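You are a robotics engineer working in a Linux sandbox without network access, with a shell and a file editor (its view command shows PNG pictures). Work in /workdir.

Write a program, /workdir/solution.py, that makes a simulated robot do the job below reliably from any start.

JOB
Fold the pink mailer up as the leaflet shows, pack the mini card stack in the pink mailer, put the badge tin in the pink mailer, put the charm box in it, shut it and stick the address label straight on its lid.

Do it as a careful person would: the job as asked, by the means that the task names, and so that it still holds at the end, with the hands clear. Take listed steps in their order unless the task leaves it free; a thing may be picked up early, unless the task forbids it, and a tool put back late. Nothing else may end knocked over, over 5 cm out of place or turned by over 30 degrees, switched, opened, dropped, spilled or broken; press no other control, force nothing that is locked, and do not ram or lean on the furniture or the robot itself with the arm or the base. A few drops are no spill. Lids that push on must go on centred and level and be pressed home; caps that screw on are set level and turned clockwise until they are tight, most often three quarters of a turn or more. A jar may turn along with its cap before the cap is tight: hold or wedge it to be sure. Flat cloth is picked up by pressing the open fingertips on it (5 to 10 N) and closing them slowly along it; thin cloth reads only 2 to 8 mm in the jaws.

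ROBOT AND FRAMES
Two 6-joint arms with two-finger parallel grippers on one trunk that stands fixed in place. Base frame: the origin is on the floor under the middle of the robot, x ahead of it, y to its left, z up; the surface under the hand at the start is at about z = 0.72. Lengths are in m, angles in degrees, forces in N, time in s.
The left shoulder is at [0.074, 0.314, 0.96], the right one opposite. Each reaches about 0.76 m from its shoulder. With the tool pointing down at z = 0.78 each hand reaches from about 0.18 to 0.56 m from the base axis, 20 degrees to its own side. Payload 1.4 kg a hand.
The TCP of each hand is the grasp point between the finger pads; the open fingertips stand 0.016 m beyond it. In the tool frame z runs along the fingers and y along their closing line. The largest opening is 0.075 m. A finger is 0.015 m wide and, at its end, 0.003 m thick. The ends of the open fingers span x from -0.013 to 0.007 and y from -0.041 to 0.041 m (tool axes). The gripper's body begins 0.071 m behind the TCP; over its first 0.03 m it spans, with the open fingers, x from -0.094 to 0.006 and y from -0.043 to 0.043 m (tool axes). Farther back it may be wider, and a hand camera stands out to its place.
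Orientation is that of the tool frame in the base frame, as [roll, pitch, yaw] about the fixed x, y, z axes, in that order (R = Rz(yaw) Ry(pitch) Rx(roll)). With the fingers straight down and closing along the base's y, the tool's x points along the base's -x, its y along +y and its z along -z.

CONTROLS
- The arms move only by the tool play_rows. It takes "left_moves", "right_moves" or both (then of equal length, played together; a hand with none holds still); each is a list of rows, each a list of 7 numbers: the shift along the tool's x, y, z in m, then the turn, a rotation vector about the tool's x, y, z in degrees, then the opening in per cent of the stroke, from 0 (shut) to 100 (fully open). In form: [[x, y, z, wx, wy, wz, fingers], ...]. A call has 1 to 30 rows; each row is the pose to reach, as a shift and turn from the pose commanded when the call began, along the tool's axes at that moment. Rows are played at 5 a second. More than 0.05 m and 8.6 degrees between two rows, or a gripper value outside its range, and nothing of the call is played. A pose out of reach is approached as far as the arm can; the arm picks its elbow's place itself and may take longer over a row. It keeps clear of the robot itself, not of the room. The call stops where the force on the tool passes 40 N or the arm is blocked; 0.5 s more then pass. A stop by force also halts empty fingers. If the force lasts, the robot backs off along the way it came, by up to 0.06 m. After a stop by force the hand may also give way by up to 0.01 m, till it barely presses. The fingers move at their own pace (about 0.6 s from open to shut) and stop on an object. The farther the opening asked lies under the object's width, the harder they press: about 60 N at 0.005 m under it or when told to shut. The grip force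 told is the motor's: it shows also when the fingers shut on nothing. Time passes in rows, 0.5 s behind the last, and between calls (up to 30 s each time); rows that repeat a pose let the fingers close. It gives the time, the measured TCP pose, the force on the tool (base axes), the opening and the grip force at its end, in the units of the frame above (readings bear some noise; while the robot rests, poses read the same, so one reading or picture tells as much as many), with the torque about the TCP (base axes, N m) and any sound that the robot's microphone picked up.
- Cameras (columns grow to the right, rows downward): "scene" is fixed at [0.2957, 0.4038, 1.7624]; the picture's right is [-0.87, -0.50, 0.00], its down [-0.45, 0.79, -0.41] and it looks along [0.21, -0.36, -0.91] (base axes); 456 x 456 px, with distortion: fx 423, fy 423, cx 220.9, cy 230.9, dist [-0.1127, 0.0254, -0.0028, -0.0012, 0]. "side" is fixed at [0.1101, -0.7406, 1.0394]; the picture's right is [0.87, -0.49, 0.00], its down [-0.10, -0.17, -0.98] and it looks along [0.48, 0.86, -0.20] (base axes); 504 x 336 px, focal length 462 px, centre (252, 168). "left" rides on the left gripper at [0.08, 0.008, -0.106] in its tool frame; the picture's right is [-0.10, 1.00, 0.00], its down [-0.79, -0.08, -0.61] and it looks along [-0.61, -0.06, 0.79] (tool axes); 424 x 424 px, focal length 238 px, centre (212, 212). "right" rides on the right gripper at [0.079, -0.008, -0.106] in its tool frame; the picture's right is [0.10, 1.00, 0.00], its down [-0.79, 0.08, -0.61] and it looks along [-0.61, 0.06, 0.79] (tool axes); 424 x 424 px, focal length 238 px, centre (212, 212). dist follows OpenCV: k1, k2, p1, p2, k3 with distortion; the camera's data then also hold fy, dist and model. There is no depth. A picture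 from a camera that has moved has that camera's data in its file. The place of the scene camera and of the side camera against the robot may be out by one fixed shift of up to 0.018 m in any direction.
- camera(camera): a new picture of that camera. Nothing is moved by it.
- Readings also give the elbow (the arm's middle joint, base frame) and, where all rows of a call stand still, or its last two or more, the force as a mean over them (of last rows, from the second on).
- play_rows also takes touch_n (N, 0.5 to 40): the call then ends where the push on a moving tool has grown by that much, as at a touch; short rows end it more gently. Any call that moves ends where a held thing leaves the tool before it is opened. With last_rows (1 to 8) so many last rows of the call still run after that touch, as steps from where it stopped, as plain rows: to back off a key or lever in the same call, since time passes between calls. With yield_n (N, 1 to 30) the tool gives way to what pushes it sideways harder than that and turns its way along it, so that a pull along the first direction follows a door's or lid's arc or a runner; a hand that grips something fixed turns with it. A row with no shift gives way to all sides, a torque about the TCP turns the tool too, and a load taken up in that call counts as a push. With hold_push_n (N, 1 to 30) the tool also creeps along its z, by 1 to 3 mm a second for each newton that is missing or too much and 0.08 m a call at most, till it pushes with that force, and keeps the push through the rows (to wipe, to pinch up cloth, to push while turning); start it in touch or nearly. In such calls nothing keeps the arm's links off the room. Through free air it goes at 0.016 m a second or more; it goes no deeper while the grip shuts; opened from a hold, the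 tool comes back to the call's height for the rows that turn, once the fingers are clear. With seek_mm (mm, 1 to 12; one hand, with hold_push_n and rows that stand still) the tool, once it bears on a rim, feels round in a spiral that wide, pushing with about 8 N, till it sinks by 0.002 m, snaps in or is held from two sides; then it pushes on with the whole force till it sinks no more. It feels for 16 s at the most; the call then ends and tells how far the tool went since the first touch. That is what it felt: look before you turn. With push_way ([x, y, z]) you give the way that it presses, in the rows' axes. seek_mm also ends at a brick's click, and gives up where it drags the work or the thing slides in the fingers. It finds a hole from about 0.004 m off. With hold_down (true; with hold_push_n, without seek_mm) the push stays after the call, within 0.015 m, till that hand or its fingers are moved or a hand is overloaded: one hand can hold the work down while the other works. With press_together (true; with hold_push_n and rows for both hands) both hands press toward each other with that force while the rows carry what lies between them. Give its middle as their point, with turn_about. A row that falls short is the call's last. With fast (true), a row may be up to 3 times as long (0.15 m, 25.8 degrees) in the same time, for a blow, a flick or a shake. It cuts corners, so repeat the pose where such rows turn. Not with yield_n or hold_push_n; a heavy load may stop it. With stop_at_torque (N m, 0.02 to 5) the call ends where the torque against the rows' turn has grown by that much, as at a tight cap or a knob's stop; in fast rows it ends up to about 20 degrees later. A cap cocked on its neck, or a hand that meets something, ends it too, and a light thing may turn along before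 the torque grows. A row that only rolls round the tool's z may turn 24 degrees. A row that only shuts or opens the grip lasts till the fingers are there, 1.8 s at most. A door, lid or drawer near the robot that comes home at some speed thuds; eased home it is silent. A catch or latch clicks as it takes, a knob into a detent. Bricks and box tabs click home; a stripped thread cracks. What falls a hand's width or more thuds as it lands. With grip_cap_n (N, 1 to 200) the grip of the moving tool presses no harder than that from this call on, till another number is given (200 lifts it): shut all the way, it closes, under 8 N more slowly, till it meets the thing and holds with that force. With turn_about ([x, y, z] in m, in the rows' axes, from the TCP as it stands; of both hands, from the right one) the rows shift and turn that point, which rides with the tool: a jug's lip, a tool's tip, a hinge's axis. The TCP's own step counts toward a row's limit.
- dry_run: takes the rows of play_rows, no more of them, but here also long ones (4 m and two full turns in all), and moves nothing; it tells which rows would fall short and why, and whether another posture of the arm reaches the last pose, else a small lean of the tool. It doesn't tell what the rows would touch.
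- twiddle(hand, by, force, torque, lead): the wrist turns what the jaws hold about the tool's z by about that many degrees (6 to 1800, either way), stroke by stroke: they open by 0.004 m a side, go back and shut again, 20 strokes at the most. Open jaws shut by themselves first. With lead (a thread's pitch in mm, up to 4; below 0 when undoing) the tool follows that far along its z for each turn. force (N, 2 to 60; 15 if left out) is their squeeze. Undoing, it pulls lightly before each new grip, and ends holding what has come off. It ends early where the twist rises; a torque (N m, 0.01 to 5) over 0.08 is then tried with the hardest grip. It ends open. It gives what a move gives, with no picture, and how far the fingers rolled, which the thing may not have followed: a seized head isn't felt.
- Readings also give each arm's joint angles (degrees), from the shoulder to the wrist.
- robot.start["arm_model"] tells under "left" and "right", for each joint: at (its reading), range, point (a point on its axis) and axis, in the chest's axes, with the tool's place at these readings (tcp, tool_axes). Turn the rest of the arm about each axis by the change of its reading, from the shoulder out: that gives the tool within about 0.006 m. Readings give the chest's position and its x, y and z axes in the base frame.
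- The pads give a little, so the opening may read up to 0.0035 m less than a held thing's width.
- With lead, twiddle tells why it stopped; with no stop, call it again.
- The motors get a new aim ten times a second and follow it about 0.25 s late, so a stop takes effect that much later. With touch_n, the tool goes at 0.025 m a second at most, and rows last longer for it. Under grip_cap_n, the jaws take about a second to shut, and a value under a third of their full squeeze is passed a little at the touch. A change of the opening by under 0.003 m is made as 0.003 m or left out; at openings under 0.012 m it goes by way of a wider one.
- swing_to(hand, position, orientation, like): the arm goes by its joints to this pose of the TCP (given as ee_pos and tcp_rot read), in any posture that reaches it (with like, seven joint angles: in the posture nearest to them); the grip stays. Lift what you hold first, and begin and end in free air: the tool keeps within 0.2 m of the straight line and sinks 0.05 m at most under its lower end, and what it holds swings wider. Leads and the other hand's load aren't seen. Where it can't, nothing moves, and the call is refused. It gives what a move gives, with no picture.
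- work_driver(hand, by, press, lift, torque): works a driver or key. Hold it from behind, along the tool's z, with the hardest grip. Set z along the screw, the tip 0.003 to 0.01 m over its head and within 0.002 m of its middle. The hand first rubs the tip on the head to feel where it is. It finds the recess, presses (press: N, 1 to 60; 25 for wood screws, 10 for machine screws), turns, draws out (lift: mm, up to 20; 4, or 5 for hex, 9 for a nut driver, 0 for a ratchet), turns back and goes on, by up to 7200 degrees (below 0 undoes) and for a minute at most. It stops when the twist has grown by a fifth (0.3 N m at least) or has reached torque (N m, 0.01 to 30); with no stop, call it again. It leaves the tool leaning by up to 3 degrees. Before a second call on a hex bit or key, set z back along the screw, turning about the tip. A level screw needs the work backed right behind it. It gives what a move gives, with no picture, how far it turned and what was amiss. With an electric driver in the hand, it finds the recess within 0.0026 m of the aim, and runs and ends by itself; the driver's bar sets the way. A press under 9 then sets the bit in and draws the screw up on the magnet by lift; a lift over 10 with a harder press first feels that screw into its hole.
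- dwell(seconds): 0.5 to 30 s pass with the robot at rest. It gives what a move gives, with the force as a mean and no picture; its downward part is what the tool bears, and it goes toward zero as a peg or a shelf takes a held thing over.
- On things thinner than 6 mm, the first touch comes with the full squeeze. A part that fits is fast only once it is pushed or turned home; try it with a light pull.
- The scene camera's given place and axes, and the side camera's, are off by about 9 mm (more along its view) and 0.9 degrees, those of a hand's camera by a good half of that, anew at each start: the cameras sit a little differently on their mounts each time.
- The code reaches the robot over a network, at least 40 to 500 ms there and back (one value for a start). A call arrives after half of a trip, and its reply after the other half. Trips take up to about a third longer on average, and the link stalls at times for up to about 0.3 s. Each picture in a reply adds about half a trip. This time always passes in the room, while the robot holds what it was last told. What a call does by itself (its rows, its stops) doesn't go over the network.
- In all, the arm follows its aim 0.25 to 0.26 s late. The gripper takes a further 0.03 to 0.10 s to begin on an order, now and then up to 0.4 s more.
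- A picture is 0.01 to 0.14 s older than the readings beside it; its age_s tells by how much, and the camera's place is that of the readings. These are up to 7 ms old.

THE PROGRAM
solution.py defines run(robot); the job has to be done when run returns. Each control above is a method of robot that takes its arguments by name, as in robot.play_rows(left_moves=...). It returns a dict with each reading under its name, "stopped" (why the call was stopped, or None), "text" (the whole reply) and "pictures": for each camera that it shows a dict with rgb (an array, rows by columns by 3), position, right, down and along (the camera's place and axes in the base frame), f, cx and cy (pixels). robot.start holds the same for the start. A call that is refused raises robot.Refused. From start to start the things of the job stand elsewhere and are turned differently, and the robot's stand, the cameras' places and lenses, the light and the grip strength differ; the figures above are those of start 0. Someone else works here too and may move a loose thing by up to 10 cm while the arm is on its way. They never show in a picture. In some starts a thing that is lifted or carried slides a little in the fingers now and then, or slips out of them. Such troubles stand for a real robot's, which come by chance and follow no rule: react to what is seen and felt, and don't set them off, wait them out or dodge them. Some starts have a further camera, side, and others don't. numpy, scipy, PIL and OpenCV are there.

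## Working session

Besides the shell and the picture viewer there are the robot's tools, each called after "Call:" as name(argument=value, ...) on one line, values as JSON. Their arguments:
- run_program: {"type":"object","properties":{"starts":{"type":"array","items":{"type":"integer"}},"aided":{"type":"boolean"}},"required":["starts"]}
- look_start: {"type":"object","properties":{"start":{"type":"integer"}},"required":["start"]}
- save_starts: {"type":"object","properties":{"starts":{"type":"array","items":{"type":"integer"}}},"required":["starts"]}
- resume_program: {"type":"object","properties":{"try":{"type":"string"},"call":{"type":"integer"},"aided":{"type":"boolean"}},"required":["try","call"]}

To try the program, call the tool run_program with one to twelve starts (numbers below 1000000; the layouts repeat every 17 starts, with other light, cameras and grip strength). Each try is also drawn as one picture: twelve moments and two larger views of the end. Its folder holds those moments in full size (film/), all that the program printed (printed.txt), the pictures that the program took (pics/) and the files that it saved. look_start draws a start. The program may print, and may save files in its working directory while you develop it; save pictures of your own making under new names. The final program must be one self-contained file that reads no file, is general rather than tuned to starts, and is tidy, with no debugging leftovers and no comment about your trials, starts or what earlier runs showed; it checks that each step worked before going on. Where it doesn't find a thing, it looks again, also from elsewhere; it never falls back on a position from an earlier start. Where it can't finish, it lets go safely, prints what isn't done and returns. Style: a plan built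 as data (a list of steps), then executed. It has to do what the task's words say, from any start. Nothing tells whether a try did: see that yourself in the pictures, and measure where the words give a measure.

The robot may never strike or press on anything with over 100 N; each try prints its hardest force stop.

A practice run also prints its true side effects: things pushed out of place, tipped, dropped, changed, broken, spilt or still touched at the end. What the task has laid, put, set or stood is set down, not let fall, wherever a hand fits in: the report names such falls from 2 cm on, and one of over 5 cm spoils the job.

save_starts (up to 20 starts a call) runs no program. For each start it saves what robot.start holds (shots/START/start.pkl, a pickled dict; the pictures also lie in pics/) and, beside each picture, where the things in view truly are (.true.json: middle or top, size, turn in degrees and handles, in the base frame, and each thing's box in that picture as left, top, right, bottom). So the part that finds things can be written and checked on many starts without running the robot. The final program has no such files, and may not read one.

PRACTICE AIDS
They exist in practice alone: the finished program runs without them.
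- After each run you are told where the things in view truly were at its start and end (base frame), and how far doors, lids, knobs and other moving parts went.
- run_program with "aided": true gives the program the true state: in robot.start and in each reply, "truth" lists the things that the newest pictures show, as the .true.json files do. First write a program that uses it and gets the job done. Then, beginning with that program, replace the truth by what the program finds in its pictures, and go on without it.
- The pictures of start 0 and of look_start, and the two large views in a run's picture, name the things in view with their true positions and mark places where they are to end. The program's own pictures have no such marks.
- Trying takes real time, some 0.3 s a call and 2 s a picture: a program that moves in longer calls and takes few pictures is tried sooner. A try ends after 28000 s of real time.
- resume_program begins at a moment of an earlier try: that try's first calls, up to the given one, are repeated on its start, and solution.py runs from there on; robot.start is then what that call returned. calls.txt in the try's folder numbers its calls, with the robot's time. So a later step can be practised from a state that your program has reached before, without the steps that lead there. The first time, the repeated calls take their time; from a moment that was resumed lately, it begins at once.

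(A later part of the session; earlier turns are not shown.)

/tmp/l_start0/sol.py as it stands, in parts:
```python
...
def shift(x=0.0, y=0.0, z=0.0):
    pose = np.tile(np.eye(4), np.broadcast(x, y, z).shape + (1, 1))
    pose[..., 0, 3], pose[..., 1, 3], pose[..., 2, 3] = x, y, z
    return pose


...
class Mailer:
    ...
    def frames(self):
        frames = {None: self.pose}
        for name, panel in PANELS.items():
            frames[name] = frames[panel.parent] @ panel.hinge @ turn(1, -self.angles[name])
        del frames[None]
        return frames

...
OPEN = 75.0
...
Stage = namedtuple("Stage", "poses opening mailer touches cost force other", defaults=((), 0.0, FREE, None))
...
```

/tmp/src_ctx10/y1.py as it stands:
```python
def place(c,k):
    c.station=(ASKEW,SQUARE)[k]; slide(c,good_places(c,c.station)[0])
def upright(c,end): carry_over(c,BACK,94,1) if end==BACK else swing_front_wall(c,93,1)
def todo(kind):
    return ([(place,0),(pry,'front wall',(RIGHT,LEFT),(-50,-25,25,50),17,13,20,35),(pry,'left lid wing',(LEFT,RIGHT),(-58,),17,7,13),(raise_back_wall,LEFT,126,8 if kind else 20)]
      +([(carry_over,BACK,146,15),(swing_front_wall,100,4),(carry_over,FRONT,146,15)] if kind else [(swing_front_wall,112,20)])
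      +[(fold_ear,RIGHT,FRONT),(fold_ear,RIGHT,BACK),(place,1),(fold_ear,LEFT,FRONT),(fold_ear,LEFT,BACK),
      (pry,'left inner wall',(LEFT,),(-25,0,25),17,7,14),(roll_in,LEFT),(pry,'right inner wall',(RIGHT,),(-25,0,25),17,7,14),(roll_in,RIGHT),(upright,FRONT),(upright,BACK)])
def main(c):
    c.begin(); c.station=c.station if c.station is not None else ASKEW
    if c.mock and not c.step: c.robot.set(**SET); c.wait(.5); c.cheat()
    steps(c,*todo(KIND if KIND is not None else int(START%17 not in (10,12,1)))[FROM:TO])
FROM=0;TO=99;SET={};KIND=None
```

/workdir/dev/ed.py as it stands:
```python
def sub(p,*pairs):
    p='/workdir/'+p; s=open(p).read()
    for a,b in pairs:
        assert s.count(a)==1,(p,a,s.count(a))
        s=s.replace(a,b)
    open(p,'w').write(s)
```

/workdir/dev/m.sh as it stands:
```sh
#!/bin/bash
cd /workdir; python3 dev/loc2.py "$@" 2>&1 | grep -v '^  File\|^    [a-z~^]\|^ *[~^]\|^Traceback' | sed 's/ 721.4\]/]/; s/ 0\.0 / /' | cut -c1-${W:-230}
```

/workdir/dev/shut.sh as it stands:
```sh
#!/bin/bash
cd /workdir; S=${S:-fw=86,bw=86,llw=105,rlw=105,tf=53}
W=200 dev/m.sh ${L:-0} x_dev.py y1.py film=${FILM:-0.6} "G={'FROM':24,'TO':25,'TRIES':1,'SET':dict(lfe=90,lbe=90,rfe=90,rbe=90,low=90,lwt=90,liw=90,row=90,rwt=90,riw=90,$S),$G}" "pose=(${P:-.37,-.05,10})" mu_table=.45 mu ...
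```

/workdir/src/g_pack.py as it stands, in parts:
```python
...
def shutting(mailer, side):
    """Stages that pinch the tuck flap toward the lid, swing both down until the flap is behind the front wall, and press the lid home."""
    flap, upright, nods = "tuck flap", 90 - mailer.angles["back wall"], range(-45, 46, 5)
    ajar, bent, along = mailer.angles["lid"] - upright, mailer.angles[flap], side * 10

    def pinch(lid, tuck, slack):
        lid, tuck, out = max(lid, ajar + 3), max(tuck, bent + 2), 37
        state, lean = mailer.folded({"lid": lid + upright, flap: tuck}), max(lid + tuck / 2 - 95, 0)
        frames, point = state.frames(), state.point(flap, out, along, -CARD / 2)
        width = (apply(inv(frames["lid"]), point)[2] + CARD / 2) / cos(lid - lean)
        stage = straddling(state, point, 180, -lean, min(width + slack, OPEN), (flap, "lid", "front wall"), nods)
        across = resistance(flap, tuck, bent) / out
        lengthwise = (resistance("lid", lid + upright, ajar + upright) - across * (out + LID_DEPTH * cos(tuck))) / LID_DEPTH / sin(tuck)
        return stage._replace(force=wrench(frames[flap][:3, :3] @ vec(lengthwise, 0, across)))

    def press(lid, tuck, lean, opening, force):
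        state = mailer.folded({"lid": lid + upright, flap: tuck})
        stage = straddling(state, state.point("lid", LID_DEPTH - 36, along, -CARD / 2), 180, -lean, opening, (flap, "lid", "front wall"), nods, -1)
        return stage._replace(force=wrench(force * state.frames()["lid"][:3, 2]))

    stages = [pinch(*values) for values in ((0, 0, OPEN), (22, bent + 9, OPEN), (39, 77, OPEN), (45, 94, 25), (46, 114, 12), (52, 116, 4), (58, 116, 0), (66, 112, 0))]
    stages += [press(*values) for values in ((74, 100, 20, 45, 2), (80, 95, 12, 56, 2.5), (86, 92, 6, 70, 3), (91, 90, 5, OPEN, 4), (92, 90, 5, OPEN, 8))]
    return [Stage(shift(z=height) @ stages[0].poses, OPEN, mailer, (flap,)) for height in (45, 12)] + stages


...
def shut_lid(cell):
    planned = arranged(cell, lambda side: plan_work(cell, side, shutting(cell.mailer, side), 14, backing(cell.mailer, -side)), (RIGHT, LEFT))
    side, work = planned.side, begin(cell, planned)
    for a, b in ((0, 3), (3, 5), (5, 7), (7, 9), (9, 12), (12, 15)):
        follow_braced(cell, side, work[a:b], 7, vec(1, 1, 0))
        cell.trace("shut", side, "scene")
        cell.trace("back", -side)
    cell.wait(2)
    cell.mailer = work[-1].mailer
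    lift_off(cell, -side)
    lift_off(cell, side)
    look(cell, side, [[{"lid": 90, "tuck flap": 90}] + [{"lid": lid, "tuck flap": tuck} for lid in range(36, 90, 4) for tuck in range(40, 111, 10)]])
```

```bash
cd /workdir; cat src/f_fold.py
```

```text
# ---------------------------------------------------------------- folding

Work = namedtuple("Work", "effort side stages pin mailer")
EASY, HARD = 35.0, 90.0
ASKEW, SQUARE = flat_pose(395, -65, 30), flat_pose(400, -50, 4)


def settled(angle, seconds=0.0):
    """The angle that a crease springs back to after it was held at this one."""
    return max(angle - 7, 0) * (0.63 - 0.13 * np.exp(-seconds / 12))


def resistance(panel, angle, rest):
    """The moment that it takes to fold a panel to an angle from the one that it rests at."""
    outline = PANELS[panel].outline
    return np.ptp(outline[outline[:, 0] == 0, 1]) * np.clip((angle - rest) / (0.6 * rest + 10), 0, 1.05)


def chain(side, outer=0.0, top=0.0, inner=0.0):
    """Hinge angles of a side's outer wall, wall top and inner wall."""
    return {f"{SIDE[side]} outer wall": outer, f"{SIDE[side]} wall top": top, f"{SIDE[side]} inner wall": inner}


def fingertip(finger=0, opening=0.0):
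    """The end of one finger (+1 or -1 along the closing line) or of both, in the tool's frame."""
    return FINGERTIP + vec(0, finger * (opening / 2 + 1.5), 0)


def touching(attitudes, frame, panel, out, along, edge):
    """Poses in which the shut fingers lie against a panel's outer face with their tips at a spot, and how far off the face these are.

    Fingers that meet the panel's free edge first do so as far from their tips as the spot lies from that edge.
    """
    if edge:
        axis = attitudes[:, :3, 2] @ frame[:3, :3]
        slant = np.clip(atan(-axis[:, 2], -axis[:, 0]), 0, 90) * (axis[:, 2] < 0)
        out = out + (PANELS[panel].outline[:, 0].max() - out) * (1 - cos(slant)) + 4 * sin(slant)
    poses = placed(attitudes, (frame @ shift(out, along))[..., :3, 3])
    centres, radii = gripper_balls(0, 0)
    own = BEHIND_TIP[:len(radii)] < 65
    local = apply(inv(frame) @ poses, centres[own])
    offs = np.where(beside(panel, local) < radii[own], radii[own] + local[..., 2], 0).clip(0)
    off, webs = offs.max(-1), centres[own, 0] < -10
    return shift(*np.outer(-frame[:3, 2], off + CARD / 2)) @ poses, np.where(offs[:, webs].max(-1) > offs[:, ~webs].max(-1), np.inf, off)


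def skimming(attitudes, point, finger=0, opening=0.0):
    """Poses with a fingertip over this point and the finger's lowest part at its height."""
    poses = placed(attitudes, point, fingertip(finger, opening))
    centres, radii = gripper_balls(opening, 0)
    end = (BEHIND_TIP[:len(radii)] < 12) & (finger * centres[:, 1] >= 0)
    return shift(z=point[2] - (apply(poses, centres[end])[..., 2] - radii[end]).min(-1)) @ poses


def aside(mailer, side, poses):
    """A cost that keeps a hand's body on its own side of the mailer."""
    return np.maximum(200 - side * apply(inv(mailer.pose) @ poses, vec(-30, 0, -130))[..., 1], 0) / 100


def lying(mailer):
    return {name: frame for name, frame in mailer.frames().items() if frame[2, 2] > cos(4) and frame[2, 3] < TABLE + 12}


def off_card(mailer, poses):
    """An infinite cost for poses in which the fingertips are not well on a panel that lies on the table."""
    off = np.min([beside(name, apply(inv(frame) @ poses, FINGERTIP)) for name, frame in lying(mailer).items()], axis=0)
    return np.where(off > -6, np.inf, 0)


def pinning(mailer, spots, force):
    """A stage in which the shut fingers pin the card to the table at one of some spots, given in the mailer's frame."""
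    attitudes = flat_pose(0, 0, heading_of(mailer.pose), 0) @ ATTITUDES[-ATTITUDES[:, 2, 2] > cos(50)]
    down = np.concatenate([skimming(attitudes, apply(mailer.pose, vec(*spot, CARD))) for spot in spots])
    return Stage(down, 0, mailer, tuple(lying(mailer)), off_card(mailer, down) + 8 * (1 + down[:, 2, 2]), wrench(-force * UP), ALONE)


def pinning_base(mailer, spots, force=20.0):
    """Like `pinning`, but the nearer to the middle of the base, the better."""
    pin = pinning(mailer, spots, force)
    return pin._replace(cost=pin.cost + ((apply(inv(mailer.pose) @ pin.poses, FINGERTIP)[:, :2] / (16, 28)) ** 2).sum(1))


def gripping(frame, out, along, tilt, flip):
    """Poses that grip a panel with the fingertips at a spot, from its free edge, turned by `tilt` in its plane."""
    return frame @ shift(out, along) @ turn(2, tilt) @ turn(1, -90) @ turn(2, 90 * flip) @ shift(*-FINGERTIP)


def gripping_front(mailer, side, force=16.0):
    """A stage in which the fingers keep the front wall upright and press the mailer down by it."""
    along, tilt, flip = grid(-side * vec(-30, 26, 40, 54), range(-60, 61, 10), (1, -1))
    state = mailer.folded({"front wall": 88})
    return Stage(gripping(state.frames()["front wall"], 42, along, tilt, flip), 44, state, ("front wall",),
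                 (tilt / 40) ** 2 + (along / 30) ** 2, wrench(-force * UP), ALONE)


def meeting(mailer, pin):
    """The poses of a hold, moved along with the panel that it is on to where that stands."""
    panel = (*pin.touches, "base")[0]
    return mailer.frames()[panel] @ inv(pin.mailer.frames()[panel]) @ pin.poses


def standoff(mailer, pin):
    """Where a hand sets out from to hold the mailer."""
    return meeting(mailer, pin) @ shift(z=-70 if pin.opening else -60)


def holding(cell, side, pin, work):
    """Of the ways in which a hand can hold the mailer, one that leaves room for the other hand's coming work."""
    pin = pin._replace(cost=pin.cost + 3 * aside(cell.mailer, side, pin.poses))
    stages = [pin, Stage(standoff(cell.mailer, pin), pin.opening, cell.mailer, other=ALONE)]
    stages += [pin._replace(poses=stage.mailer.pose @ inv(pin.mailer.pose) @ pin.poses, mailer=stage.mailer, other=posture(cell, -side, stage))
               for stage in work[::-1]]
    return cell.choose(side, stages)[0]


def posture(cell, side, stage):
    return cell.arms[side].solve(stage.poses)[0], stage.opening, stage.force


def plan_work(cell, side, stages, alike=0, pins=None):
    """Choose one hand's way through some stages and, if it is to do so, how the other hand holds the mailer meanwhile."""
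    stages, pin = [stage._replace(other=ALONE) for stage in stages], None
    for _ in range(2):
        way = picks(stages, cell.thread(side, stages, alike))
        effort = cell.effort
        if pins is None:
            break
        pin = holding(cell, -side, pins, way)
        effort += cell.effort
        if cell.effort < 16:
            break
        stages = [stage._replace(other=posture(cell, -side, pin)) for stage in stages]
    return Work(effort, side, way, pin, cell.mailer)


def easiest(planner, options):
    """Some work, planned with whichever of these options makes it easiest; None if none makes it possible."""
    works = []
    for option in options:
        with suppress(Trouble):
            works.append(planner(option))
        if works and works[-1].effort < EASY:
            break
    return min(works, key=lambda work: work.effort, default=None)


def following(cell, stages, planned):
    """Stages moved along with the mailer, which stood at `planned` when they were made."""
    motion = cell.mailer.pose @ inv(planned.pose)
    if np.linalg.norm(apply(motion, planned.pose[:3, 3]) - planned.pose[:3, 3]) > 20 or abs(heading_of(motion)) > 8:
        raise Trouble("the mailer has moved")
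    return [stage._replace(poses=motion @ stage.poses, mailer=stage.mailer.folded({}, motion @ stage.mailer.pose)) for stage in stages]


def hold(cell, side, stage):
    """Come down on the mailer along the fingers, shut them and stay pressed on it."""
    cell.travel(side, standoff(cell.mailer, stage), stage.opening)
    look(cell, side)
    met, down = meeting(cell.mailer, stage), following(cell, [stage], stage.mailer)[0]
    rows = cell.track(side, [Way(shift(z=8) @ met)], 12)
    rows += cell.track(side, [Way(met)] + [Way(None, 0)] * 4 * bool(stage.opening) + [Way(down.poses), Way(None, None, stage.force)], 4, rows)
    cell.play({side: rows})
    cell.mailer = cell.mailer.folded({panel: stage.mailer.angles[panel] for panel in stage.touches[:1]})


def lift_off(cell, side, opening=None, distance=60):
    """Take the push away, open the fingers and back off, as nearly along them as there is room."""
    arm = cell.arms[side]
    if opening:
        cell.move(side, Way(None), Way(None, opening), rest=1, grip_cap_n=200)
    swerves = np.stack(grid((0, -0.4, 0.4), (0, -0.4, 0.4), (0, 0.6, 3)), 1)
    ways, cost = distance * unit(swerves - arm.target[:3, 2]), np.minimum(np.linalg.norm(swerves, axis=1), 1) * 8
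    for share in (0.2, 0.5, 1):
        joints, room = arm.solve(shift(*share * ways.T) @ arm.target)
        short = np.minimum([room - 3, *cell.margins(side, joints, Stage(None, arm.grip, cell.mailer)).values()], 0)
        cost += (short ** 2).sum(0) / 4 + 1000 * (room < 0)
    cell.move(side, Way(None), Way(shift(*ways[cost.argmin()]) @ arm.target), pace=15)


def reach(cell, work):
    """Bring a hand to the start of its work; gives the stages, fitted to where the mailer is then seen."""
    cell.travel(work.side, following(cell, work.stages, work.mailer)[0].poses, work.stages[0].opening)
    look(cell, work.side)
    return following(cell, work.stages, work.mailer)


def begin(cell, work):
    """Like `reach`, after the other hand has taken hold of the mailer or has made room."""
    cell.park(work.side if work.pin else -work.side)
    if work.pin:
        hold(cell, -work.side, work.pin)
    return reach(cell, work)


def review(cell, *choices):
    """See from above what some work has come to, with those hands out of the way that do not hold the mailer."""
    for side, arm in cell.arms.items():
        if not arm.force.any():
            cell.park(side)
    look(cell, None, choices)


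def between(start, goal, share):
    """A pose on the table part of the way from one to another."""
    return flat_pose(*(start + (goal - start) * share)[:2, 3], heading_of(start) + wrap(heading_of(goal) - heading_of(start)) * share)


def remoteness(start, goal):
    """How far one pose on the table is from another, counting a degree as three millimetres."""
    return np.linalg.norm(np.r_[(goal - start)[:2, 3], 3 * wrap(heading_of(goal) - heading_of(start))])


def drawn(mailer, spot, goal):
    """How near to a goal one pull at a spot brings the flat mailer; off its middle, a pull also turns it."""
    lever = np.subtract(spot, (53, 0))
    spin = vec(-lever[1], lever[0]) / (lever @ lever + 21000)
    rates = np.vstack([np.eye(2) + np.outer((spot[1], -spot[0]), spin), 3 * np.degrees(spin)])
    wanted = inv(mailer.pose) @ goal
    pull = np.linalg.lstsq(rates, np.r_[wanted[:2, 3], 3 * heading_of(wanted)], rcond=None)[0]
    return mailer.pose @ flat_pose(*rates @ pull * (1, 1, 1 / 3) * min(1, 70 / np.linalg.norm(pull)), z=0)


def dragging(mailer, spot, goal):
    """Stages in which the shut fingertips press on the card and draw it along; they slip on it by most of its way."""
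    pull = apply(inv(mailer.pose) @ goal, vec(*spot, 0)) - vec(*spot, 0)
    down = pinning(mailer, [spot - 0.4 * pull[:2]], 4.0)
    way, stages = mailer.pose[:3, :3] @ (1.8 * pull + 6 * unit(pull)), []
    for share in (0, 0.5, 1):
        state, poses = mailer.folded({}, between(mailer.pose, goal, share)), shift(*share * way) @ down.poses
        stages.append(down._replace(poses=poses, mailer=state, cost=3 * down.cost + (off_card(state, poses) if share == 1 else 0)))
    above = [stage._replace(poses=shift(z=height) @ stage.poses, force=FREE, cost=0.0)
             for stage, height in ((stages[0], 60), (stages[0], 8), (stages[0], 0), (stages[-1], 60))]
    return above[:3] + stages + above[3:]


def towing(mailer, goal):
    """Stages in which the fingers take the standing front wall and carry the mailer by it."""
    along, tilt, flip = grid((-40, -25, 25, 40), range(-45, 46, 15), (1, -1))
    stages = []
    for share, out, opening, lift in ((0, 95, 40, 0), (0, 40, 40, 0), (0, 40, 0, 0), (0, 40, 0, 3), (0.5, 40, 0, 3), (1, 40, 0, 3),
                                      (1, 40, 0, 0), (1, 40, 40, 0), (1, 95, 40, 0)):
        state = mailer.folded({}, between(mailer.pose, goal, share))
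        poses = shift(z=lift) @ gripping(state.frames()["front wall"], out, along, tilt, flip)
        stages.append(Stage(poses, opening, state, ("front wall",), (tilt / 45) ** 2 + (along / 40) ** 2 / 3))
    return stages


def next_stroke(cell, goal):
    """The work that brings the mailer nearest to a goal in one go; None if there is none that brings it much nearer."""
    mailer, far = cell.mailer, remoteness(cell.mailer.pose, goal)
    if mailer.angles["front wall"] > 60:
        strokes = [(None, between(mailer.pose, goal, share * min(1, 200 / far))) for share in (1, 0.6, 0.3)]
    else:
        spots = [(0, 0), (83, 0), (165, 0), (235, 0)] + [(0, side * y) for side in SIDE for y in (60, 120, 180)]
        strokes = [(spot, between(mailer.pose, drawn(mailer, spot, goal), share)) for spot in spots for share in (1, 0.6)]
    crowded = crowding(cell, mailer)
    left = [remoteness(aim, goal) + max(crowding(cell, mailer.folded({}, aim)) - crowded - 25, 0) / 4 for _, aim in strokes]
    best, least = None, far - 8
    for remains, (spot, aim) in sorted(zip(left, strokes), key=lambda pair: pair[0]):
        for side in SIDE if remains < least else ():
            with suppress(Trouble):
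                stages = dragging(mailer, spot, aim) if spot else towing(mailer, aim)
                work = plan_work(cell, side, stages, len(stages) - 1)
                cost = remains + work.effort / 3 + np.linalg.norm((cell.arms[side].target - work.stages[0].poses)[:3, 3]) / 100
                best, least = (work, cost) if cost < least else (best, least)
    return best


def slide(cell, goal):
    """Bring the mailer as near to a place on the table as the hands can, stroke by stroke."""
    for _ in range(10):
        say("   slide", round(remoteness(cell.mailer.pose, goal)), six_of(inv(goal) @ cell.mailer.pose)[[0, 1, 5]])
        work = remoteness(cell.mailer.pose, goal) > 20 and next_stroke(cell, goal)
        if not work:
            return
        stages = begin(cell, work)
        rows = cell.track(work.side, ways_of(stages[1:2]), 12)
        rows += cell.track(work.side, ways_of(stages[2:4]), 4, rows)
        rows += cell.track(work.side, ways_of(stages[4:]), 10, rows)
        cell.play({work.side: rows})
        cell.mailer = stages[-1].mailer
        look(cell, work.side, moved=40)


def crowding(cell, mailer):
    """A cost for the mailer's being too near other things, or over the table's edge."""
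    corners = np.concatenate([apply(frame, np.c_[outline, np.zeros(len(outline))]) for name, frame in mailer.frames().items()
                              for ends in [PANELS[name].outline] for outline in (ends, (ends + np.roll(ends, 1, 0)) / 2)])
    gaps = [block.distance(corners).min() - (35 if name == "address label" else 15) for name, block in cell.blocks.items()]
    worked = [mailer.point(name, 70, 0) for name in ("front wall", "left inner wall", "right inner wall")]
< truncated lines 291-393 >
...)
        cell.follow(side, work[7:8], pace=3, grip_cap_n=200)
        cell.follow(side, work[8:], pace=12)
    cell.follow(side, picks(prying(cell.mailer, panel, alongs, pin, rock), variant)[:1], pace=15)
    if cell.mailer.angles[panel] < least:
        raise Trouble(f"the {panel} does not come up")


def paging(mailer, side, top):
    """Stages that take the lid by a wing and turn it over like a page; the card may swivel in the fingers.

    On the way back the wing is bent outward, so that it will not stand in the side wall's way.
    """
    wall, wing = "back wall", f"{SIDE[side]} lid wing"
    tilt, bend, flip = grid(range(-50, 51, 10), range(0, 50, 8), (1, -1))
    start, ajar = mailer.angles[wall], mailer.angles[wing]

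    def stage(angle, opening=0.0, least=0.0):
        state = mailer.folded({wall: angle, "lid": 0, wing: least})
        poses = gripping(state.frames()["lid"] @ PANELS[wing].hinge @ turn(1, -bend - least), 28, -side * 52, side * tilt, flip)
        return Stage(poses, opening, state, (wing, "lid"), (bend / (4 if least else 25)) ** 2 + (tilt / 50) ** 2)

    taken = stage(start, 24)._replace(mailer=mailer)
    entry = placed(taken.poses, mailer.point(wing, 60, -side * 56) + vec(0, 0, max(20 - ajar, 0) / 3))
    return ([taken._replace(poses=shift(z=30) @ entry, touches=()), taken._replace(poses=entry), taken]
            + [stage(angle, 0, -FLATTEN * np.interp(angle, (96, top), (0, 1))) for angle in np.linspace(start, top, 13)]
            + [stage(angle, 0, -FLATTEN * share) for angle, share in ((106, 0.75), (86, 0.5), (66, 0.2))])


FLATTEN = 30


def raise_back_wall(cell, side, top=128):
    wall, spots = "back wall", [(x, -side * 55) for x in (-38, -26)]
    work = begin(cell, arranged(cell, lambda side: plan_work(cell, side, paging(cell.mailer, side, top), 3, pinning_base(cell.mailer, spots, 22)), [side]))
    cell.follow(side, work[:3], pace=7)
    cell.trace("at", side, SIDE[side])
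    cell.move(side, Way(None, 0), rest=1, grip_cap_n=200)
    cell.trace("grip", side, "scene")
    cell.follow(side, work[3:9], pace=14)
    cell.trace("turn", side, "scene")
    cell.follow(side, work[9:16], pace=12)
    cell.wait(15)
    cell.trace("flat", side, "scene")
    cell.follow(side, work[16:], pace=12)
    cell.trace("back", side, "scene")
    cell.mailer = work[-1].mailer
    lift_off(cell, side, 50)
    lift_off(cell, -side)
    review(cell, span(wall, 0, 90))


def swinging(mailer, top):
    """Stages in which the fingers grip the front wall from its top edge and swing it up, pressing the mailer down by it."""
    wall, rest = "front wall", mailer.angles["front wall"]
    along, tilt, flip = grid((-68, -50, -32, 32, 50, 68), range(-70, 71, 10), (1, -1))
    start = max(rest, 36)

    def stage(angle, opening=0.0, force=4.0):
        state = mailer.folded({wall: angle})
        poses = gripping(state.frames()[wall], 44, along, tilt, flip)
        return Stage(poses, opening, state, (wall, "left front ear", "right front ear"), (tilt / 60) ** 2 + (along / 60) ** 2, wrench(-force * UP))

    around = stage(start, 30 + 1.1 * (start - rest), 0)._replace(mailer=mailer)
    return [around._replace(poses=around.poses @ shift(z=-55)), around] + [stage(angle) for angle in np.linspace(start, top, 9)]


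def swing_front_wall(cell, top=105, seconds=6):
    planned = arranged(cell, lambda side: plan_work(cell, side, swinging(cell.mailer, top), 10), (RIGHT, LEFT))
    side, work = planned.side, begin(cell, planned)
    cell.follow(side, work[:2], pace=6)
    cell.trace("at", side, SIDE[side])
    cell.move(side, Way(None, 0), rest=1, grip_cap_n=200)
    cell.trace("grip", side, "scene")
    cell.follow(side, work[2:], pace=9)
    cell.trace("turn", side, "scene")
    back, rest = eased(cell, work[2:], "front wall", seconds)
    cell.follow(side, back, pace=12)
    cell.mailer = cell.mailer.folded({"front wall": rest})
    lift_off(cell, side, 34)
    review(cell, span("front wall", 0, 90))


def pushing(state, side, panel, spot, rest, lengthwise=0.0, edge=False, attitudes=ATTITUDES):
    """A stage in which the shut fingers push a panel round from its outer face, and with a force toward its hinge."""
    frame = state.frames()[panel]
    poses, off = touching(flat_pose(0, 0, heading_of(state.pose), 0) @ attitudes, frame, panel, *spot, edge)
    force = frame[:3, :3] @ vec(-lengthwise, 0, resistance(panel, state.angles[panel], rest) / spot[0])
    return Stage(poses, 0, state, (), np.where(off > 17, np.inf, (off / 7) ** 2 + aside(state, side, poses)), wrench(force))


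def straddling(state, point, toward, lean, opening, touches, nods, finger=1):
    """A stage with the leading (1) or the trailing (-1) fingertip at a point; the hand may nod about the line through both."""
    nod, flip = grid(nods, (90, -90))
    poses = shift(*point) @ turn(2, heading_of(state.pose) + toward) @ turn(1, -lean) @ shift(-finger * opening / 2, 0, 5 * np.abs(sin(nod))) @ turn(0, nod) @ attitude(flip)
    return Stage(poses @ shift(*-FINGERTIP), opening, state, touches, (nod / 40) ** 2)


def coming_up(mailer, stage, away):
    """Two stages that bring the fingers in beside where they begin to push."""
    return [Stage(shift(*away) @ stage.poses @ shift(z=-back), 0, mailer) for back in (60, 0)]


def from_side(side, towards, leans):
    """Closely spaced attitudes, in which a hand finds a way under a low panel."""
    fin, toward, lean = grid(range(-50, 31, 8), towards, leans)
    return attitude(side * fin, -side * toward, lean)


def carrying_over(mailer, side, end, top, weights=()):
    """Stages in which the shut fingers get behind the front or the back wall and carry it over the base.

    Toward the end the lid may lean on the hand that holds the base.
    """
    wall = f"{END[end]} wall"
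    rest, stages = mailer.angles[wall], []
    path = [(angle, 0) for angle in np.linspace(rest + 2, top, max(int((top - rest) / 13) + 1, 2))]
    for angle, weight in path + [(top + weight / 2, weight) for weight in weights]:
        state = mailer.folded({wall: angle, "lid": mailer.angles["lid"] - max(angle - 122, 0) * (end == BACK)})
        if end == FRONT:
            spot = 49, -side * np.interp(angle, (45, 90), (60, 40))
            push = pushing(state, side, wall, spot, rest, np.interp(angle, (45, 70), (1.5, 0)), True)
        else:
            attitudes = from_side(side, range(105, 156, 5), range(42, 78, 5)) if angle < 80 else ATTITUDES
            push = pushing(state, side, wall, (np.interp(angle, (70, 110), (56, 48)), side * 60), rest, attitudes=attitudes)
        down = weight * unit(state.frames()[wall][:3, 2] - UP)
        stages.append(push._replace(force=push.force + wrench(down), cost=push.cost + 2 * (weight - push.poses[:, :3, 2] @ down)))
    return coming_up(mailer, stages[0], 16 * end * mailer.pose[:3, 0]) + stages


def chain_angles(mailer, side):
    return [mailer.angles[name] for name in chain(side)]


def raising(mailer, side):
    """Stages in which the shut fingers get under a side's flat walls, while the mailer is lifted, and push them up."""
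    outer, _, inner = chain(side)
    push = []
    for angle in np.linspace(25, 86, 6):
        state = mailer.folded({outer: angle})
        force = wrench(state.frames()[outer][:3, 2] * resistance(outer, angle, 0) / 112)
        attitudes = from_side(side, range(35, 91, 5), range(54, 83, 4)) if angle < 30 else ATTITUDES
        push.append(pushing(state, side, inner, (42, side * 22), 0, attitudes=attitudes)._replace(force=force))
    lifted = mailer.folded({}, shift(z=LIFT) @ mailer.pose)
    return [Stage(push[0].poses @ shift(z=-60), 0, mailer), Stage(push[0].poses, 0, lifted)] + push


def raise_side(cell, side):
    outer, _, inner = chain(side)
    work, holder = on_side(cell, side, raising, 2), cell.arms[-side]
    down, wall = Way(holder.target, None, holder.force), cell.mailer.frames()["front wall"]
    cell.move(-side, Way(None), Way(shift(z=LIFT) @ wall @ turn(1, 12) @ inv(wall) @ down.pose), pace=8)
    cell.trace("lifted", -side, SIDE[side])
    cell.follow(side, work[:2], pace=9)
    cell.trace("under", side, "scene")
    rows = cell.track(-side, [Way(shift(z=10) @ down.pose)], 8)
    cell.play({-side: rows + cell.track(-side, [Way(down.pose), down], 4, rows)})
    cell.trace("down", -side, "scene")
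    cell.follow(side, work[2:], pace=9)
    cell.trace("up", side, "scene")
    back, rest = eased(cell, work[2:], outer, 4)
    cell.follow(side, back, pace=12)
    cell.mailer = cell.mailer.folded({outer: rest})
    lift_off(cell, side)
    review(cell, span(outer, 0, 70))
    if cell.mailer.angles[outer] < 25:
        raise Trouble(f"the {outer} has not come up")


LIFT = 75.0
ROLL = ((10, 9, 28, 36, 28, 2.5, 0.5), (35, 9, 28, 36, 28, 2, 2), (60, 9, 27, 35, 16, 1.5, 3), (85, 9, 25, 28, 0, 1.5, 4),
        (102, 16, 24, 22, 0, 1.5, 5), (106, 38, 28, 14, 0, 1, 4), (103, 62, 35, 5, 0, 1, 3), (97, 83, 40, 0, 0, 0, 2))


def rolling(mailer, side):
    """Stages in which one finger pushes a side's inner wall over the ears, the other gets behind the outer wall, and both pinch.

    The finger pushes near the wall top, so that this is folded first, and then slides toward the free edge.
    """
    outer, _, inner = chain(side)
    raised, tipped, bent = chain_angles(mailer, side)
    touches = carried_by(outer) + [f"{SIDE[side]} {end} ear" for end in END.values()]

    def stage(top, bend, out, lean, slack, inward, down, angle=90):
        state = mailer.folded(chain(side, angle, max(top, tipped), max(bend, bent)))
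        point = state.point(inner, out, side * 16, -CARD / 2)
        behind = (OUTER_HINGE + CARD / 2 - side * apply(inv(mailer.pose), point)[1]) / cos(lean) + slack
        poses = straddling(state, point, -side * 90, lean, max(behind, 12 if angle < 90 else 0), touches, range(-52, 53, 4))
        return poses._replace(force=wrench(-side * inward * mailer.pose[:3, 1] - down * UP))

    push = [stage(0, 0, np.interp(angle + tipped + bent, (40, 85), (50, 28)), 38, 28, 1.5 * share, 0, angle)
            for share in (0, 0.35, 0.7, 1) for angle in [raised + share * (89 - raised)]]
    clear = shift(*-16 * mailer.frames()[inner][:3, 2]) @ push[0].poses
    return [Stage(clear @ shift(z=-back), push[0].opening, mailer) for back in (50, 0)] + push + [stage(*values) for values in ROLL]


def on_side(cell, side, stages, alike):
    """Begin some work on one side of the mailer, with the other hand on the front wall; that may be there already."""
    def planner(side):
        pin = gripping_front(cell.mailer, side)
        return plan_work(cell, side, stages(pin.mailer, side), alike, pin)

    if cell.arms[-side].force.any():
        with suppress(Trouble):
            work = stages(cell.mailer, side)
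            work = picks(work, cell.thread(side, work, alike))
            return reach(cell, Work(cell.effort, side, work, None, cell.mailer))
        lift_off(cell, -side, 34)
    return begin(cell, arranged(cell, planner, [side]))


def straightening(mailer, side):
    return carrying_over(mailer, side, BACK, 91)


def straighten_back(cell, side):
    """Push the back wall upright: while it leans, its ears stand too high for the wall tops."""
    cell.mailer = cell.mailer.folded({"back wall": min(cell.mailer.angles["back wall"], 82)})
    work = on_side(cell, side, straightening, 2)
    cell.follow(side, work[:2], pace=9)
    cell.follow(side, work[2:], pace=6, rest=3)
    cell.trace("upright", side, "scene")
    cell.follow(side, [stage._replace(force=FREE) for stage in work[-2::-1]], pace=9)
    cell.mailer = cell.mailer.folded({"back wall": 86})


def roll_in(cell, side):
    work = on_side(cell, side, rolling, 2)
    cell.sounds = []
    cell.follow(side, work[:2], pace=9)
    cell.trace("in", side, SIDE[side])
    cell.follow(side, work[2:6], pace=8)
    cell.trace("roll", side, "scene")
    for stage in work[6:]:
        cell.follow(side, [stage], pace=4, grip_cap_n=200)
        cell.trace("roll", side, "scene")
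    for squeeze in (15, 60):
        if not cell.sounds:
            cell.move(side, Way(None, 0, work[-1].force), rest=5, grip_cap_n=squeeze)
            cell.trace("pinch", side, "scene")
    cell.mailer = work[-1].mailer
    cell.move(side, Way(None), Way(None, 26), rest=1, grip_cap_n=200)
    cell.trace("open", side, SIDE[side])
    lift_off(cell, side)
    lift_off(cell, -side, 34)
    if not cell.sounds:
        raise Trouble(f"the {SIDE[side]} wall has not clicked home")


def stepwise(cell, side, stages, **options):
    if not STEP: return cell.follow(side, stages, **options)
    for stage in stages:
        cell.follow(side, [stage], **options); cell.trace("F%.1f" % np.linalg.norm(stage.force[:3]), side, "scene")


STEP = 0
WEIGHTS = (3, 8, 14)


def carry_over(cell, end, top=141, seconds=30):
    wall = f"{END[end]} wall"
    spots = vec((12, 20), (12, 42), (24, 25), (24, 48), (33, 52))
    planned = arranged(cell, lambda side: plan_work(cell, side, carrying_over(cell.mailer, side, end, top, WEIGHTS), 2,
                                                    pinning_base(cell.mailer, spots * (-end, -side))), (end, -end))
    side, work = planned.side, begin(cell, planned)
    cell.follow(side, work[:2], pace=9)
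    cell.trace("in", side)
    cell.follow(side, work[2:-len(WEIGHTS)], pace=8)
    cell.trace("over", side, "scene")
    for stage in work[-len(WEIGHTS):]:
        cell.follow(side, [stage], pace=8)
        cell.trace("bear", side, "scene")
    back, rest = eased(cell, work, wall, seconds)
    cell.trace("held", side, "scene")
    cell.follow(side, back, pace=12)
    cell.mailer = cell.mailer.folded({wall: rest})
    lift_off(cell, side)
    lift_off(cell, -side)
    review(cell, span(wall, 40, 100))


def turning_in(mailer, side, flap, spot, top):
    """Stages in which the shut fingers push an ear or a wing round toward the inside."""
    rest = mailer.angles[flap]
    push = [pushing(mailer.folded({flap: angle}), side, flap, spot, rest) for angle in np.linspace(rest + 2, top, int((top - rest) / 16) + 2)]
    return coming_up(mailer, push[0], -14 * mailer.frames()[flap][:3, 2] + 4 * UP) + push


def fold_ear(cell, side, end, top=153, seconds=8):
    ear, spots = f"{SIDE[side]} {END[end]} ear", [(x, -side * y) for x in (-16, 0, 16) for y in (15, 42)]
    work = begin(cell, arranged(cell, lambda side: plan_work(cell, side, turning_in(cell.mailer, side, ear, (34, -side * end * 17), top), 2,
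                                                             pinning_base(cell.mailer, spots, 22)), [side]))
    cell.follow(side, work[:2], pace=9)
    cell.trace("in", side, SIDE[side])
    stepwise(cell, side, work[2:], pace=9)
    back, rest = eased(cell, work, ear, seconds)
    cell.trace("held", side, "scene")
    cell.follow(side, back, pace=12)
    cell.mailer = cell.mailer.folded({ear: rest})
    lift_off(cell, side)
    lift_off(cell, -side)
    review(cell, span(f"{END[end]} wall", 60, 95), span(ear, 0, 110))
```

View /workdir/v/a.png

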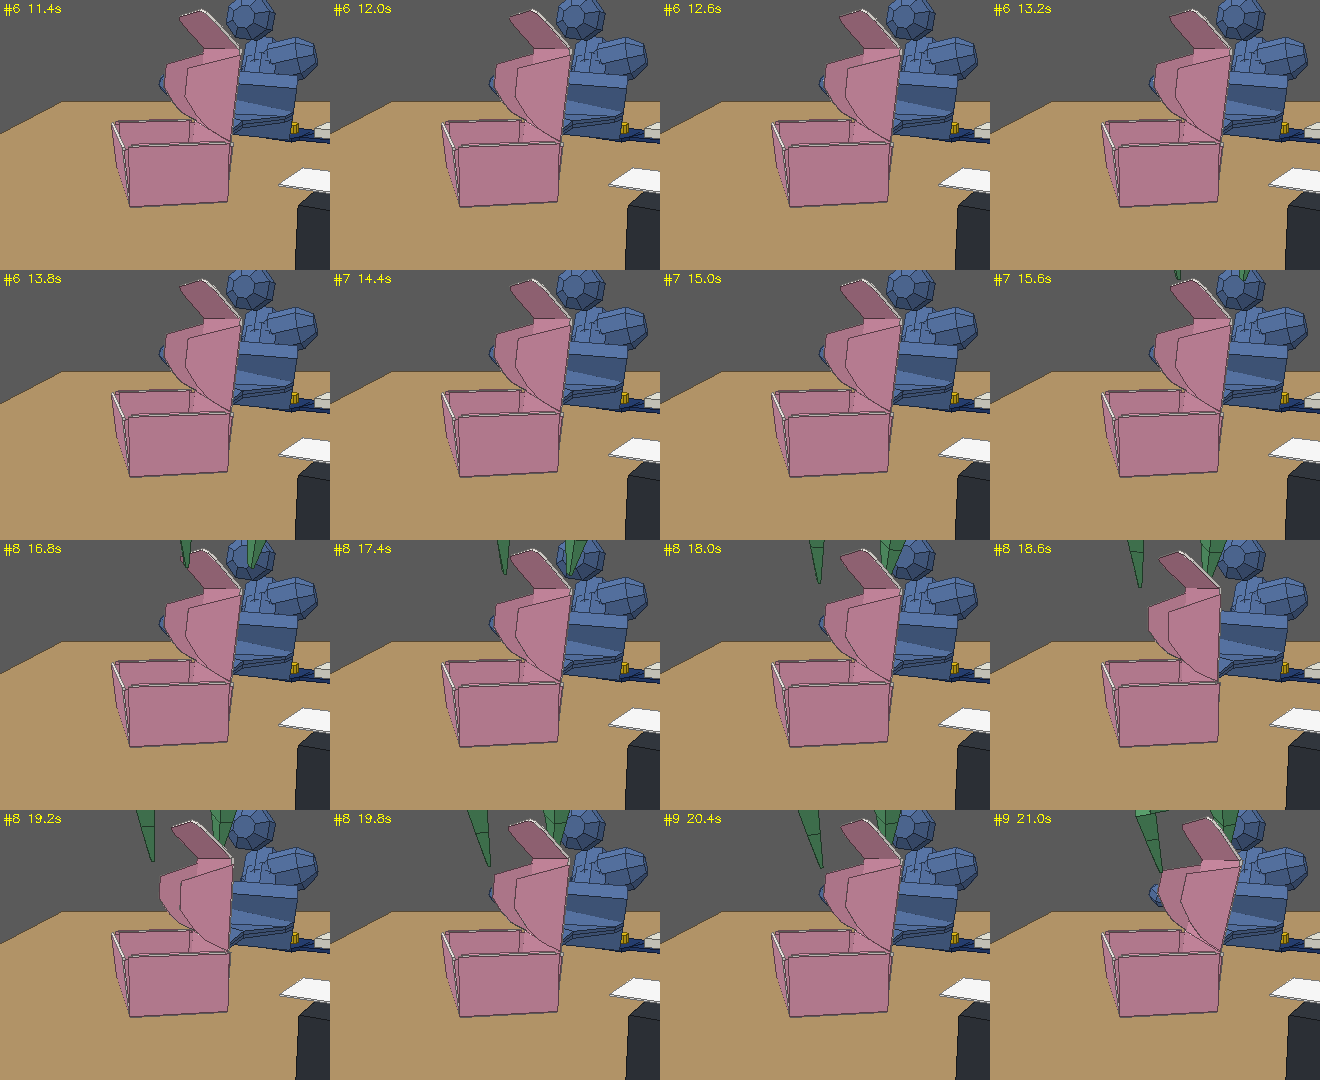

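```bash
cd /workdir; sed -n 289,395p src/f_fold.py
```

```text
    gaps = [block.distance(corners).min() - (35 if name == "address label" else 15) for name, block in cell.blocks.items()]
    worked = [mailer.point(name, 70, 0) for name in ("front wall", "left inner wall", "right inner wall")]
    gaps.append(apply(inv(cell.places["table's edge"]), worked)[:, 0].min() - 10)
    return (np.minimum(gaps, 0) ** 2).sum() / 4


def good_places(cell, best):
    """Places that the mailer has room in, those first that are nearest to the best one and to where it is."""
    poses = flat_pose(*grid(range(325, 446, 15), range(-230, 91, 20), range(-20, 41, 5)))
    costs = np.array([(remoteness(best, pose) / 25) ** 2 + remoteness(cell.mailer.pose, pose) / 40
                      + crowding(cell, cell.mailer.folded({}, pose)) for pose in poses])
    chosen = []
    for i in np.argsort(costs):
        if costs[i] < costs.min() + 45 and all(remoteness(pose, poses[i]) > 32 for pose in chosen):
            chosen.append(poses[i])
    return chosen


def arranged(cell, planner, sides):
    """Some work, planned; if the arms cannot do it well where the mailer stands, it is first slid to where they can."""
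    mailer, work = cell.mailer, easiest(planner, sides)
    best, least = None, work.effort - EASY if work else np.inf
    for pose in good_places(cell, cell.station)[:40] if least > HARD - EASY else ():
        cell.mailer = mailer.folded({}, pose)
        elsewhere = easiest(planner, sides)
        if elsewhere and elsewhere.effort < least:
            best, least = pose, elsewhere.effort
        if least < EASY:
            break
    cell.mailer = mailer
    if best is not None:
        slide(cell, best)
        work = easiest(planner, sides)
    if work is None:
        raise Trouble("the arms cannot get at the work")
    return work


def eased(cell, work, hinge, seconds):
    """Keep a panel at the end of its way for a while; gives the stages that let it spring back, and where it will rest."""
    cell.wait(seconds)
    rest = settled(work[-1].mailer.angles[hinge], seconds + 2)
    back = [(stage, stage.mailer.angles[hinge]) for stage in work[-2::-1] if stage.mailer.angles[hinge] > rest - 14]
    return [stage._replace(force=stage.force * np.clip((angle - rest) / (angle - settled(angle)), 0, 1)) for stage, angle in back], rest


def prying(mailer, panel, alongs, pin, rock=32, dip=2):
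    """Stages in which one finger pins the card behind a crease while the other grips the panel's edge and takes it up."""
    reach, start = PANELS[panel].outline[:, 0].max(), mailer.angles[panel]
    hinge = mailer.folded({panel: 0}).frames()[panel]
    fin, along, nod = grid((90, -90), alongs, range(-40, 41, 10))
    behind = min(OPEN - reach - 1, 16)

    def stage(tilt, gripped=False, height=0.0, force=pin, share=1.0):
        angle = start + max(tilt, 0) * (1 + behind / reach) * gripped
        width = reach * cos(angle - tilt) + behind * cos(tilt) - 3 if gripped else OPEN
        pivot = hinge @ shift(-behind, along, CARD / 2 + height)
        poses = pivot @ turn(1, -tilt) @ shift(width / 2 + 3, 0, 6 * np.abs(sin(nod))) @ turn(0, nod) @ attitude(fin) @ shift(*-FINGERTIP)
        load = wrench(-force * UP, share * (pivot[:, :3, 3] - apply(poses, FINGERTIP)))
        return Stage(poses, reach * cos(start) - 7 if gripped else OPEN, mailer.folded({panel: angle}), (panel, PANELS[panel].parent),
                     np.abs(nod) / 30, load)

    return ([stage(-2, height=height, force=0) for height in (45, 18, 0)] + [stage(-2, share=0), stage(-dip, True, share=0.6)]
            + [stage(tilt, True) for tilt in (rock / 2, rock)] + [stage(rock), stage(rock / 2, height=25, force=0)])


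def level(cell, side, stage):
    """Press both open fingertips down; tells how the planned poses must be moved to lie as the fingers found the work."""
    arm, correction = cell.arms[side], np.eye(4)
    ends = [fingertip(finger, stage.opening) for finger in (1, -1)]
    for _ in range(2):
        cell.move(side, Way(correction @ stage.poses, None, stage.force), pace=4)
        planned = apply(stage.poses, ends)
        rise = apply(arm.pose, ends)[:, 2] - planned[:, 2]
        line = planned[0] - planned[1]
        tilt = unit(np.cross(line, UP)) * atan(rise[0] - rise[1], np.linalg.norm(line))
        correction = shift(z=rise.mean()) @ about(planned.mean(0), pose_of(np.r_[0, 0, 0, tilt]))
        say("   level", rise)
    return correction


def pry(cell, panel, sides, alongs, least, squeeze, pin, rock=34, pace=9, tries=6):
    """Pry a flat panel up, again and again, until it stays open by an angle."""
    side = arranged(cell, lambda side: plan_work(cell, side, prying(cell.mailer, panel, alongs, pin, rock), 8), sides).side
    cell.park(-side)
    variant = cell.thread(side, prying(cell.mailer, panel, alongs, pin, rock), 8)
    cell.travel(side, picks(prying(cell.mailer, panel, alongs, pin, rock), variant)[0].poses, OPEN)
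    before, dip = 0, 2
    for attempt in range(tries + 1):
        cell.follow(side, picks(prying(cell.mailer, panel, alongs, pin, rock), variant)[1:2], pace=12)
        look(cell, side, [span(panel, 0, 35)] * (attempt > 0))
        if cell.mailer.angles[panel] >= least or attempt == tries:
            break
        if attempt and cell.mailer.angles[panel] < before + 3:
            pin, squeeze, dip = min(pin + 3, 22), min(squeeze + 3, 15), min(dip + 1, 4)
        before = cell.mailer.angles[panel]
        work = picks(prying(cell.mailer, panel, alongs, pin, rock, dip), variant)
        cell.follow(side, work[2:3], pace=5)
        correction = level(cell, side, work[3])
        work = [stage._replace(poses=correction @ stage.poses) for stage in work]
        cell.follow(side, work[3:4], pace=5)
        cell.move(side, Way(None, work[4].opening, work[4].force), pace=9, grip_cap_n=squeeze)
        cell.trace("in %.0f %.0f" % (work[4].opening, squeeze), side)
        cell.follow(side, work[5:7], pace=pace, fast=pace > 9, rest=1)
        cell.trace("up", side, SIDE[side])
        cell.follow(side, work[7:8], pace=3, grip_cap_n=200)
        cell.follow(side, work[8:], pace=12)
```

```bash
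cd /workdir/dev; python3 - <<'E'
from ed import sub
sub('src/g_pack.py',
('''    def pinch(lid, tuck, slack):
        lid, tuck, out = max(lid, ajar + 3), max(tuck, bent + 2), 37
''','''    def pinch(lid, tuck, out, slack):
        lid, tuck = max(lid, ajar), max(tuck, bent)
'''),
('''    stages = [pinch(*values) for values in ((0, 0, OPEN), (22, bent + 9, OPEN), (39, 77, OPEN), (45, 94, 25), (46, 114, 12), (52, 116, 4), (58, 116, 0), (66, 112, 0))]
''','''    stages = [pinch(*values) for values in ((ajar, bent, 24, OPEN), (ajar + 5, 74, 26, OPEN), (ajar + 12, 88, 27, OPEN), (22, 90, 30, OPEN),
                                            (38, 92, 33, OPEN), (44, 102, 35, 20), (46, 114, 37, 10), (52, 116, 37, 4), (58, 116, 37, 0), (66, 112, 37, 0))]
'''),
('''    return [Stage(shift(z=height) @ stages[0].poses, OPEN, mailer, (flap,)) for height in (45, 12)] + stages
''','''    clear = shift(*-14 * mailer.frames()[flap][:3, 2]) @ stages[0].poses
    return [Stage(shift(z=height) @ clear, OPEN, mailer, (flap,)) for height in (40, 0)] + stages
'''),
('shutting(cell.mailer, side), 14,','shutting(cell.mailer, side), 16,'),
('((0, 3), (3, 5), (5, 7), (7, 9), (9, 12), (12, 15))','((0, 3), (3, 5), (5, 7), (7, 9), (9, 11), (11, 14), (14, 17))'))
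E
cd ..; for mu in .35 .7; do MU=$mu dev/shut.sh "win=(14,30)" "eye=(-90,10,0.6)" 2>&1 | tail -9; done
```

```text
#7 t17 shut tip[ 84.9 -9.4 185.2] err[0.9 0.6 1.5] F[9.7 0.1 3.4] w75.0 | [368.6 -50.6] 10.0 fw=84 bw=86 l=1.4 tf=50 llw=100
#8 t19 shut tip[ 48.5 -10.1 164.6] err[-4.6 -0.1 -0.1] F[ 7.8 -0.3 7.6] w75.0 | [368.1 -50.7] 10.0 fw=84 bw=91 l=17 tf=66 llw=99 
#9 t21 shut tip[ 2.2 -10.2 124. ] err[-3.7 -0.2 -1.7] F[3.7 0.5 3.2] w75.1 | [371.1 -50.2] 10.1 fw=84 bw=91 l=52 tf=65 llw=98
#10 t23 shut tip[-16. -12. 99.] err[-13.5 -2. -7. ] F[0.3 0.9 2.5] w55.8 | [374.1 -50.4] 11.5 fw=84 bw=91 l=70 tf=68 llw=98 rw
#11 t25 shut tip[-24.7 -14.2 83.5] err[-10.6 -4.2 -7.7] F[ 0.4 -0.5 0.8] w44.5 | [376.8 -50.6] 13.0 fw=86 bw=91 l=81 tf=61 llw=98 row
#12 t26 shut tip[-34.2 -11.7 72.5] err[ 0.1 -1.7 -1.3] F[-5.3 -1.3 4.2] w56.0 | [376.9 -50.4] 13.1 fw=88 bw=91 l=81 tf=53 llw=97
#13 t28 shut tip[-39.2 -11.2 67.1] err[ 6. -1.2 4. ] F[-6.9 -2.5 11.8] w75.0 | [376.7 -50.3] 13.0 fw=91 bw=91 l=87 tf=45 llw=97
#16 t34 done | [376.1 -51.1] 13.0 fw=87 bw=91 l=57 tf=45 llw=96 rlw=96
near {'d': 0.056, 'who': ('left_rail', 'right_f-1_0'), 'call': 9} hits []
#7 t17 shut tip[ 85.2 -9.6 186.9] err[1.2 0.4 3.2] F[9.7 0. 3.9] w75.0 | [368.7 -50.9] 9.9 fw=84 bw=84 l=1.4 tf=53 llw=100 
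#8 t19 shut tip[ 47.4 -9.5 162.9] err[-5.7 0.5 -1.8] F[7.5 0.1 6.9] w75.0 | [368.7 -50.9] 9.9 fw=84 bw=91 l=8.3 tf=89 llw=99 rwt
#9 t21 shut tip[ 3.8 -9.8 124.5] err[-2.1 0.2 -1.2] F[4. 0.6 3.2] w75.1 | [370.6 -50.7] 9.9 fw=84 bw=91 l=42 tf=92 llw=98
#10 t23 shut tip[-11.6 -10. 101.7] err[-9. -0. -4.3] F[0.9 1.3 2.7] w55.7 | [371.2 -50.8] 10.2 fw=84 bw=91 l=56 tf=107 llw=98 r
#11 t25 shut tip[-20.1 -11. 86.7] err[-6. -1. -4.4] F[1.5 0.5 0.2] w44.5 | [372.2 -51. ] 10.9 fw=84 bw=91 l=68 tf=112 llw=98 r
#12 t26 shut tip[-29.6 -10.9 75.9] err[ 4.7 -0.9 2.1] F[-5. -1.6 5.1] w56.1 | [372.2 -50.9] 11.1 fw=84 bw=91 l=76 tf=98 llw=97
#13 t28 shut tip[-40.5 -11.4 61.8] err[ 4.8 -1.4 -1.3] F[-3.3 -0.7 7.4] w75.0 | [369. -51.7] 11.1 fw=84 bw=91 l=93 tf=87 llw=97
#16 t34 done | [368.7 -51.8] 11.1 fw=84 bw=91 l=92 tf=87 llw=96 rlw=96
near {'d': 0.055, 'who': ('left_rail', 'right_f-1_0'), 'call': 9} hits []
```

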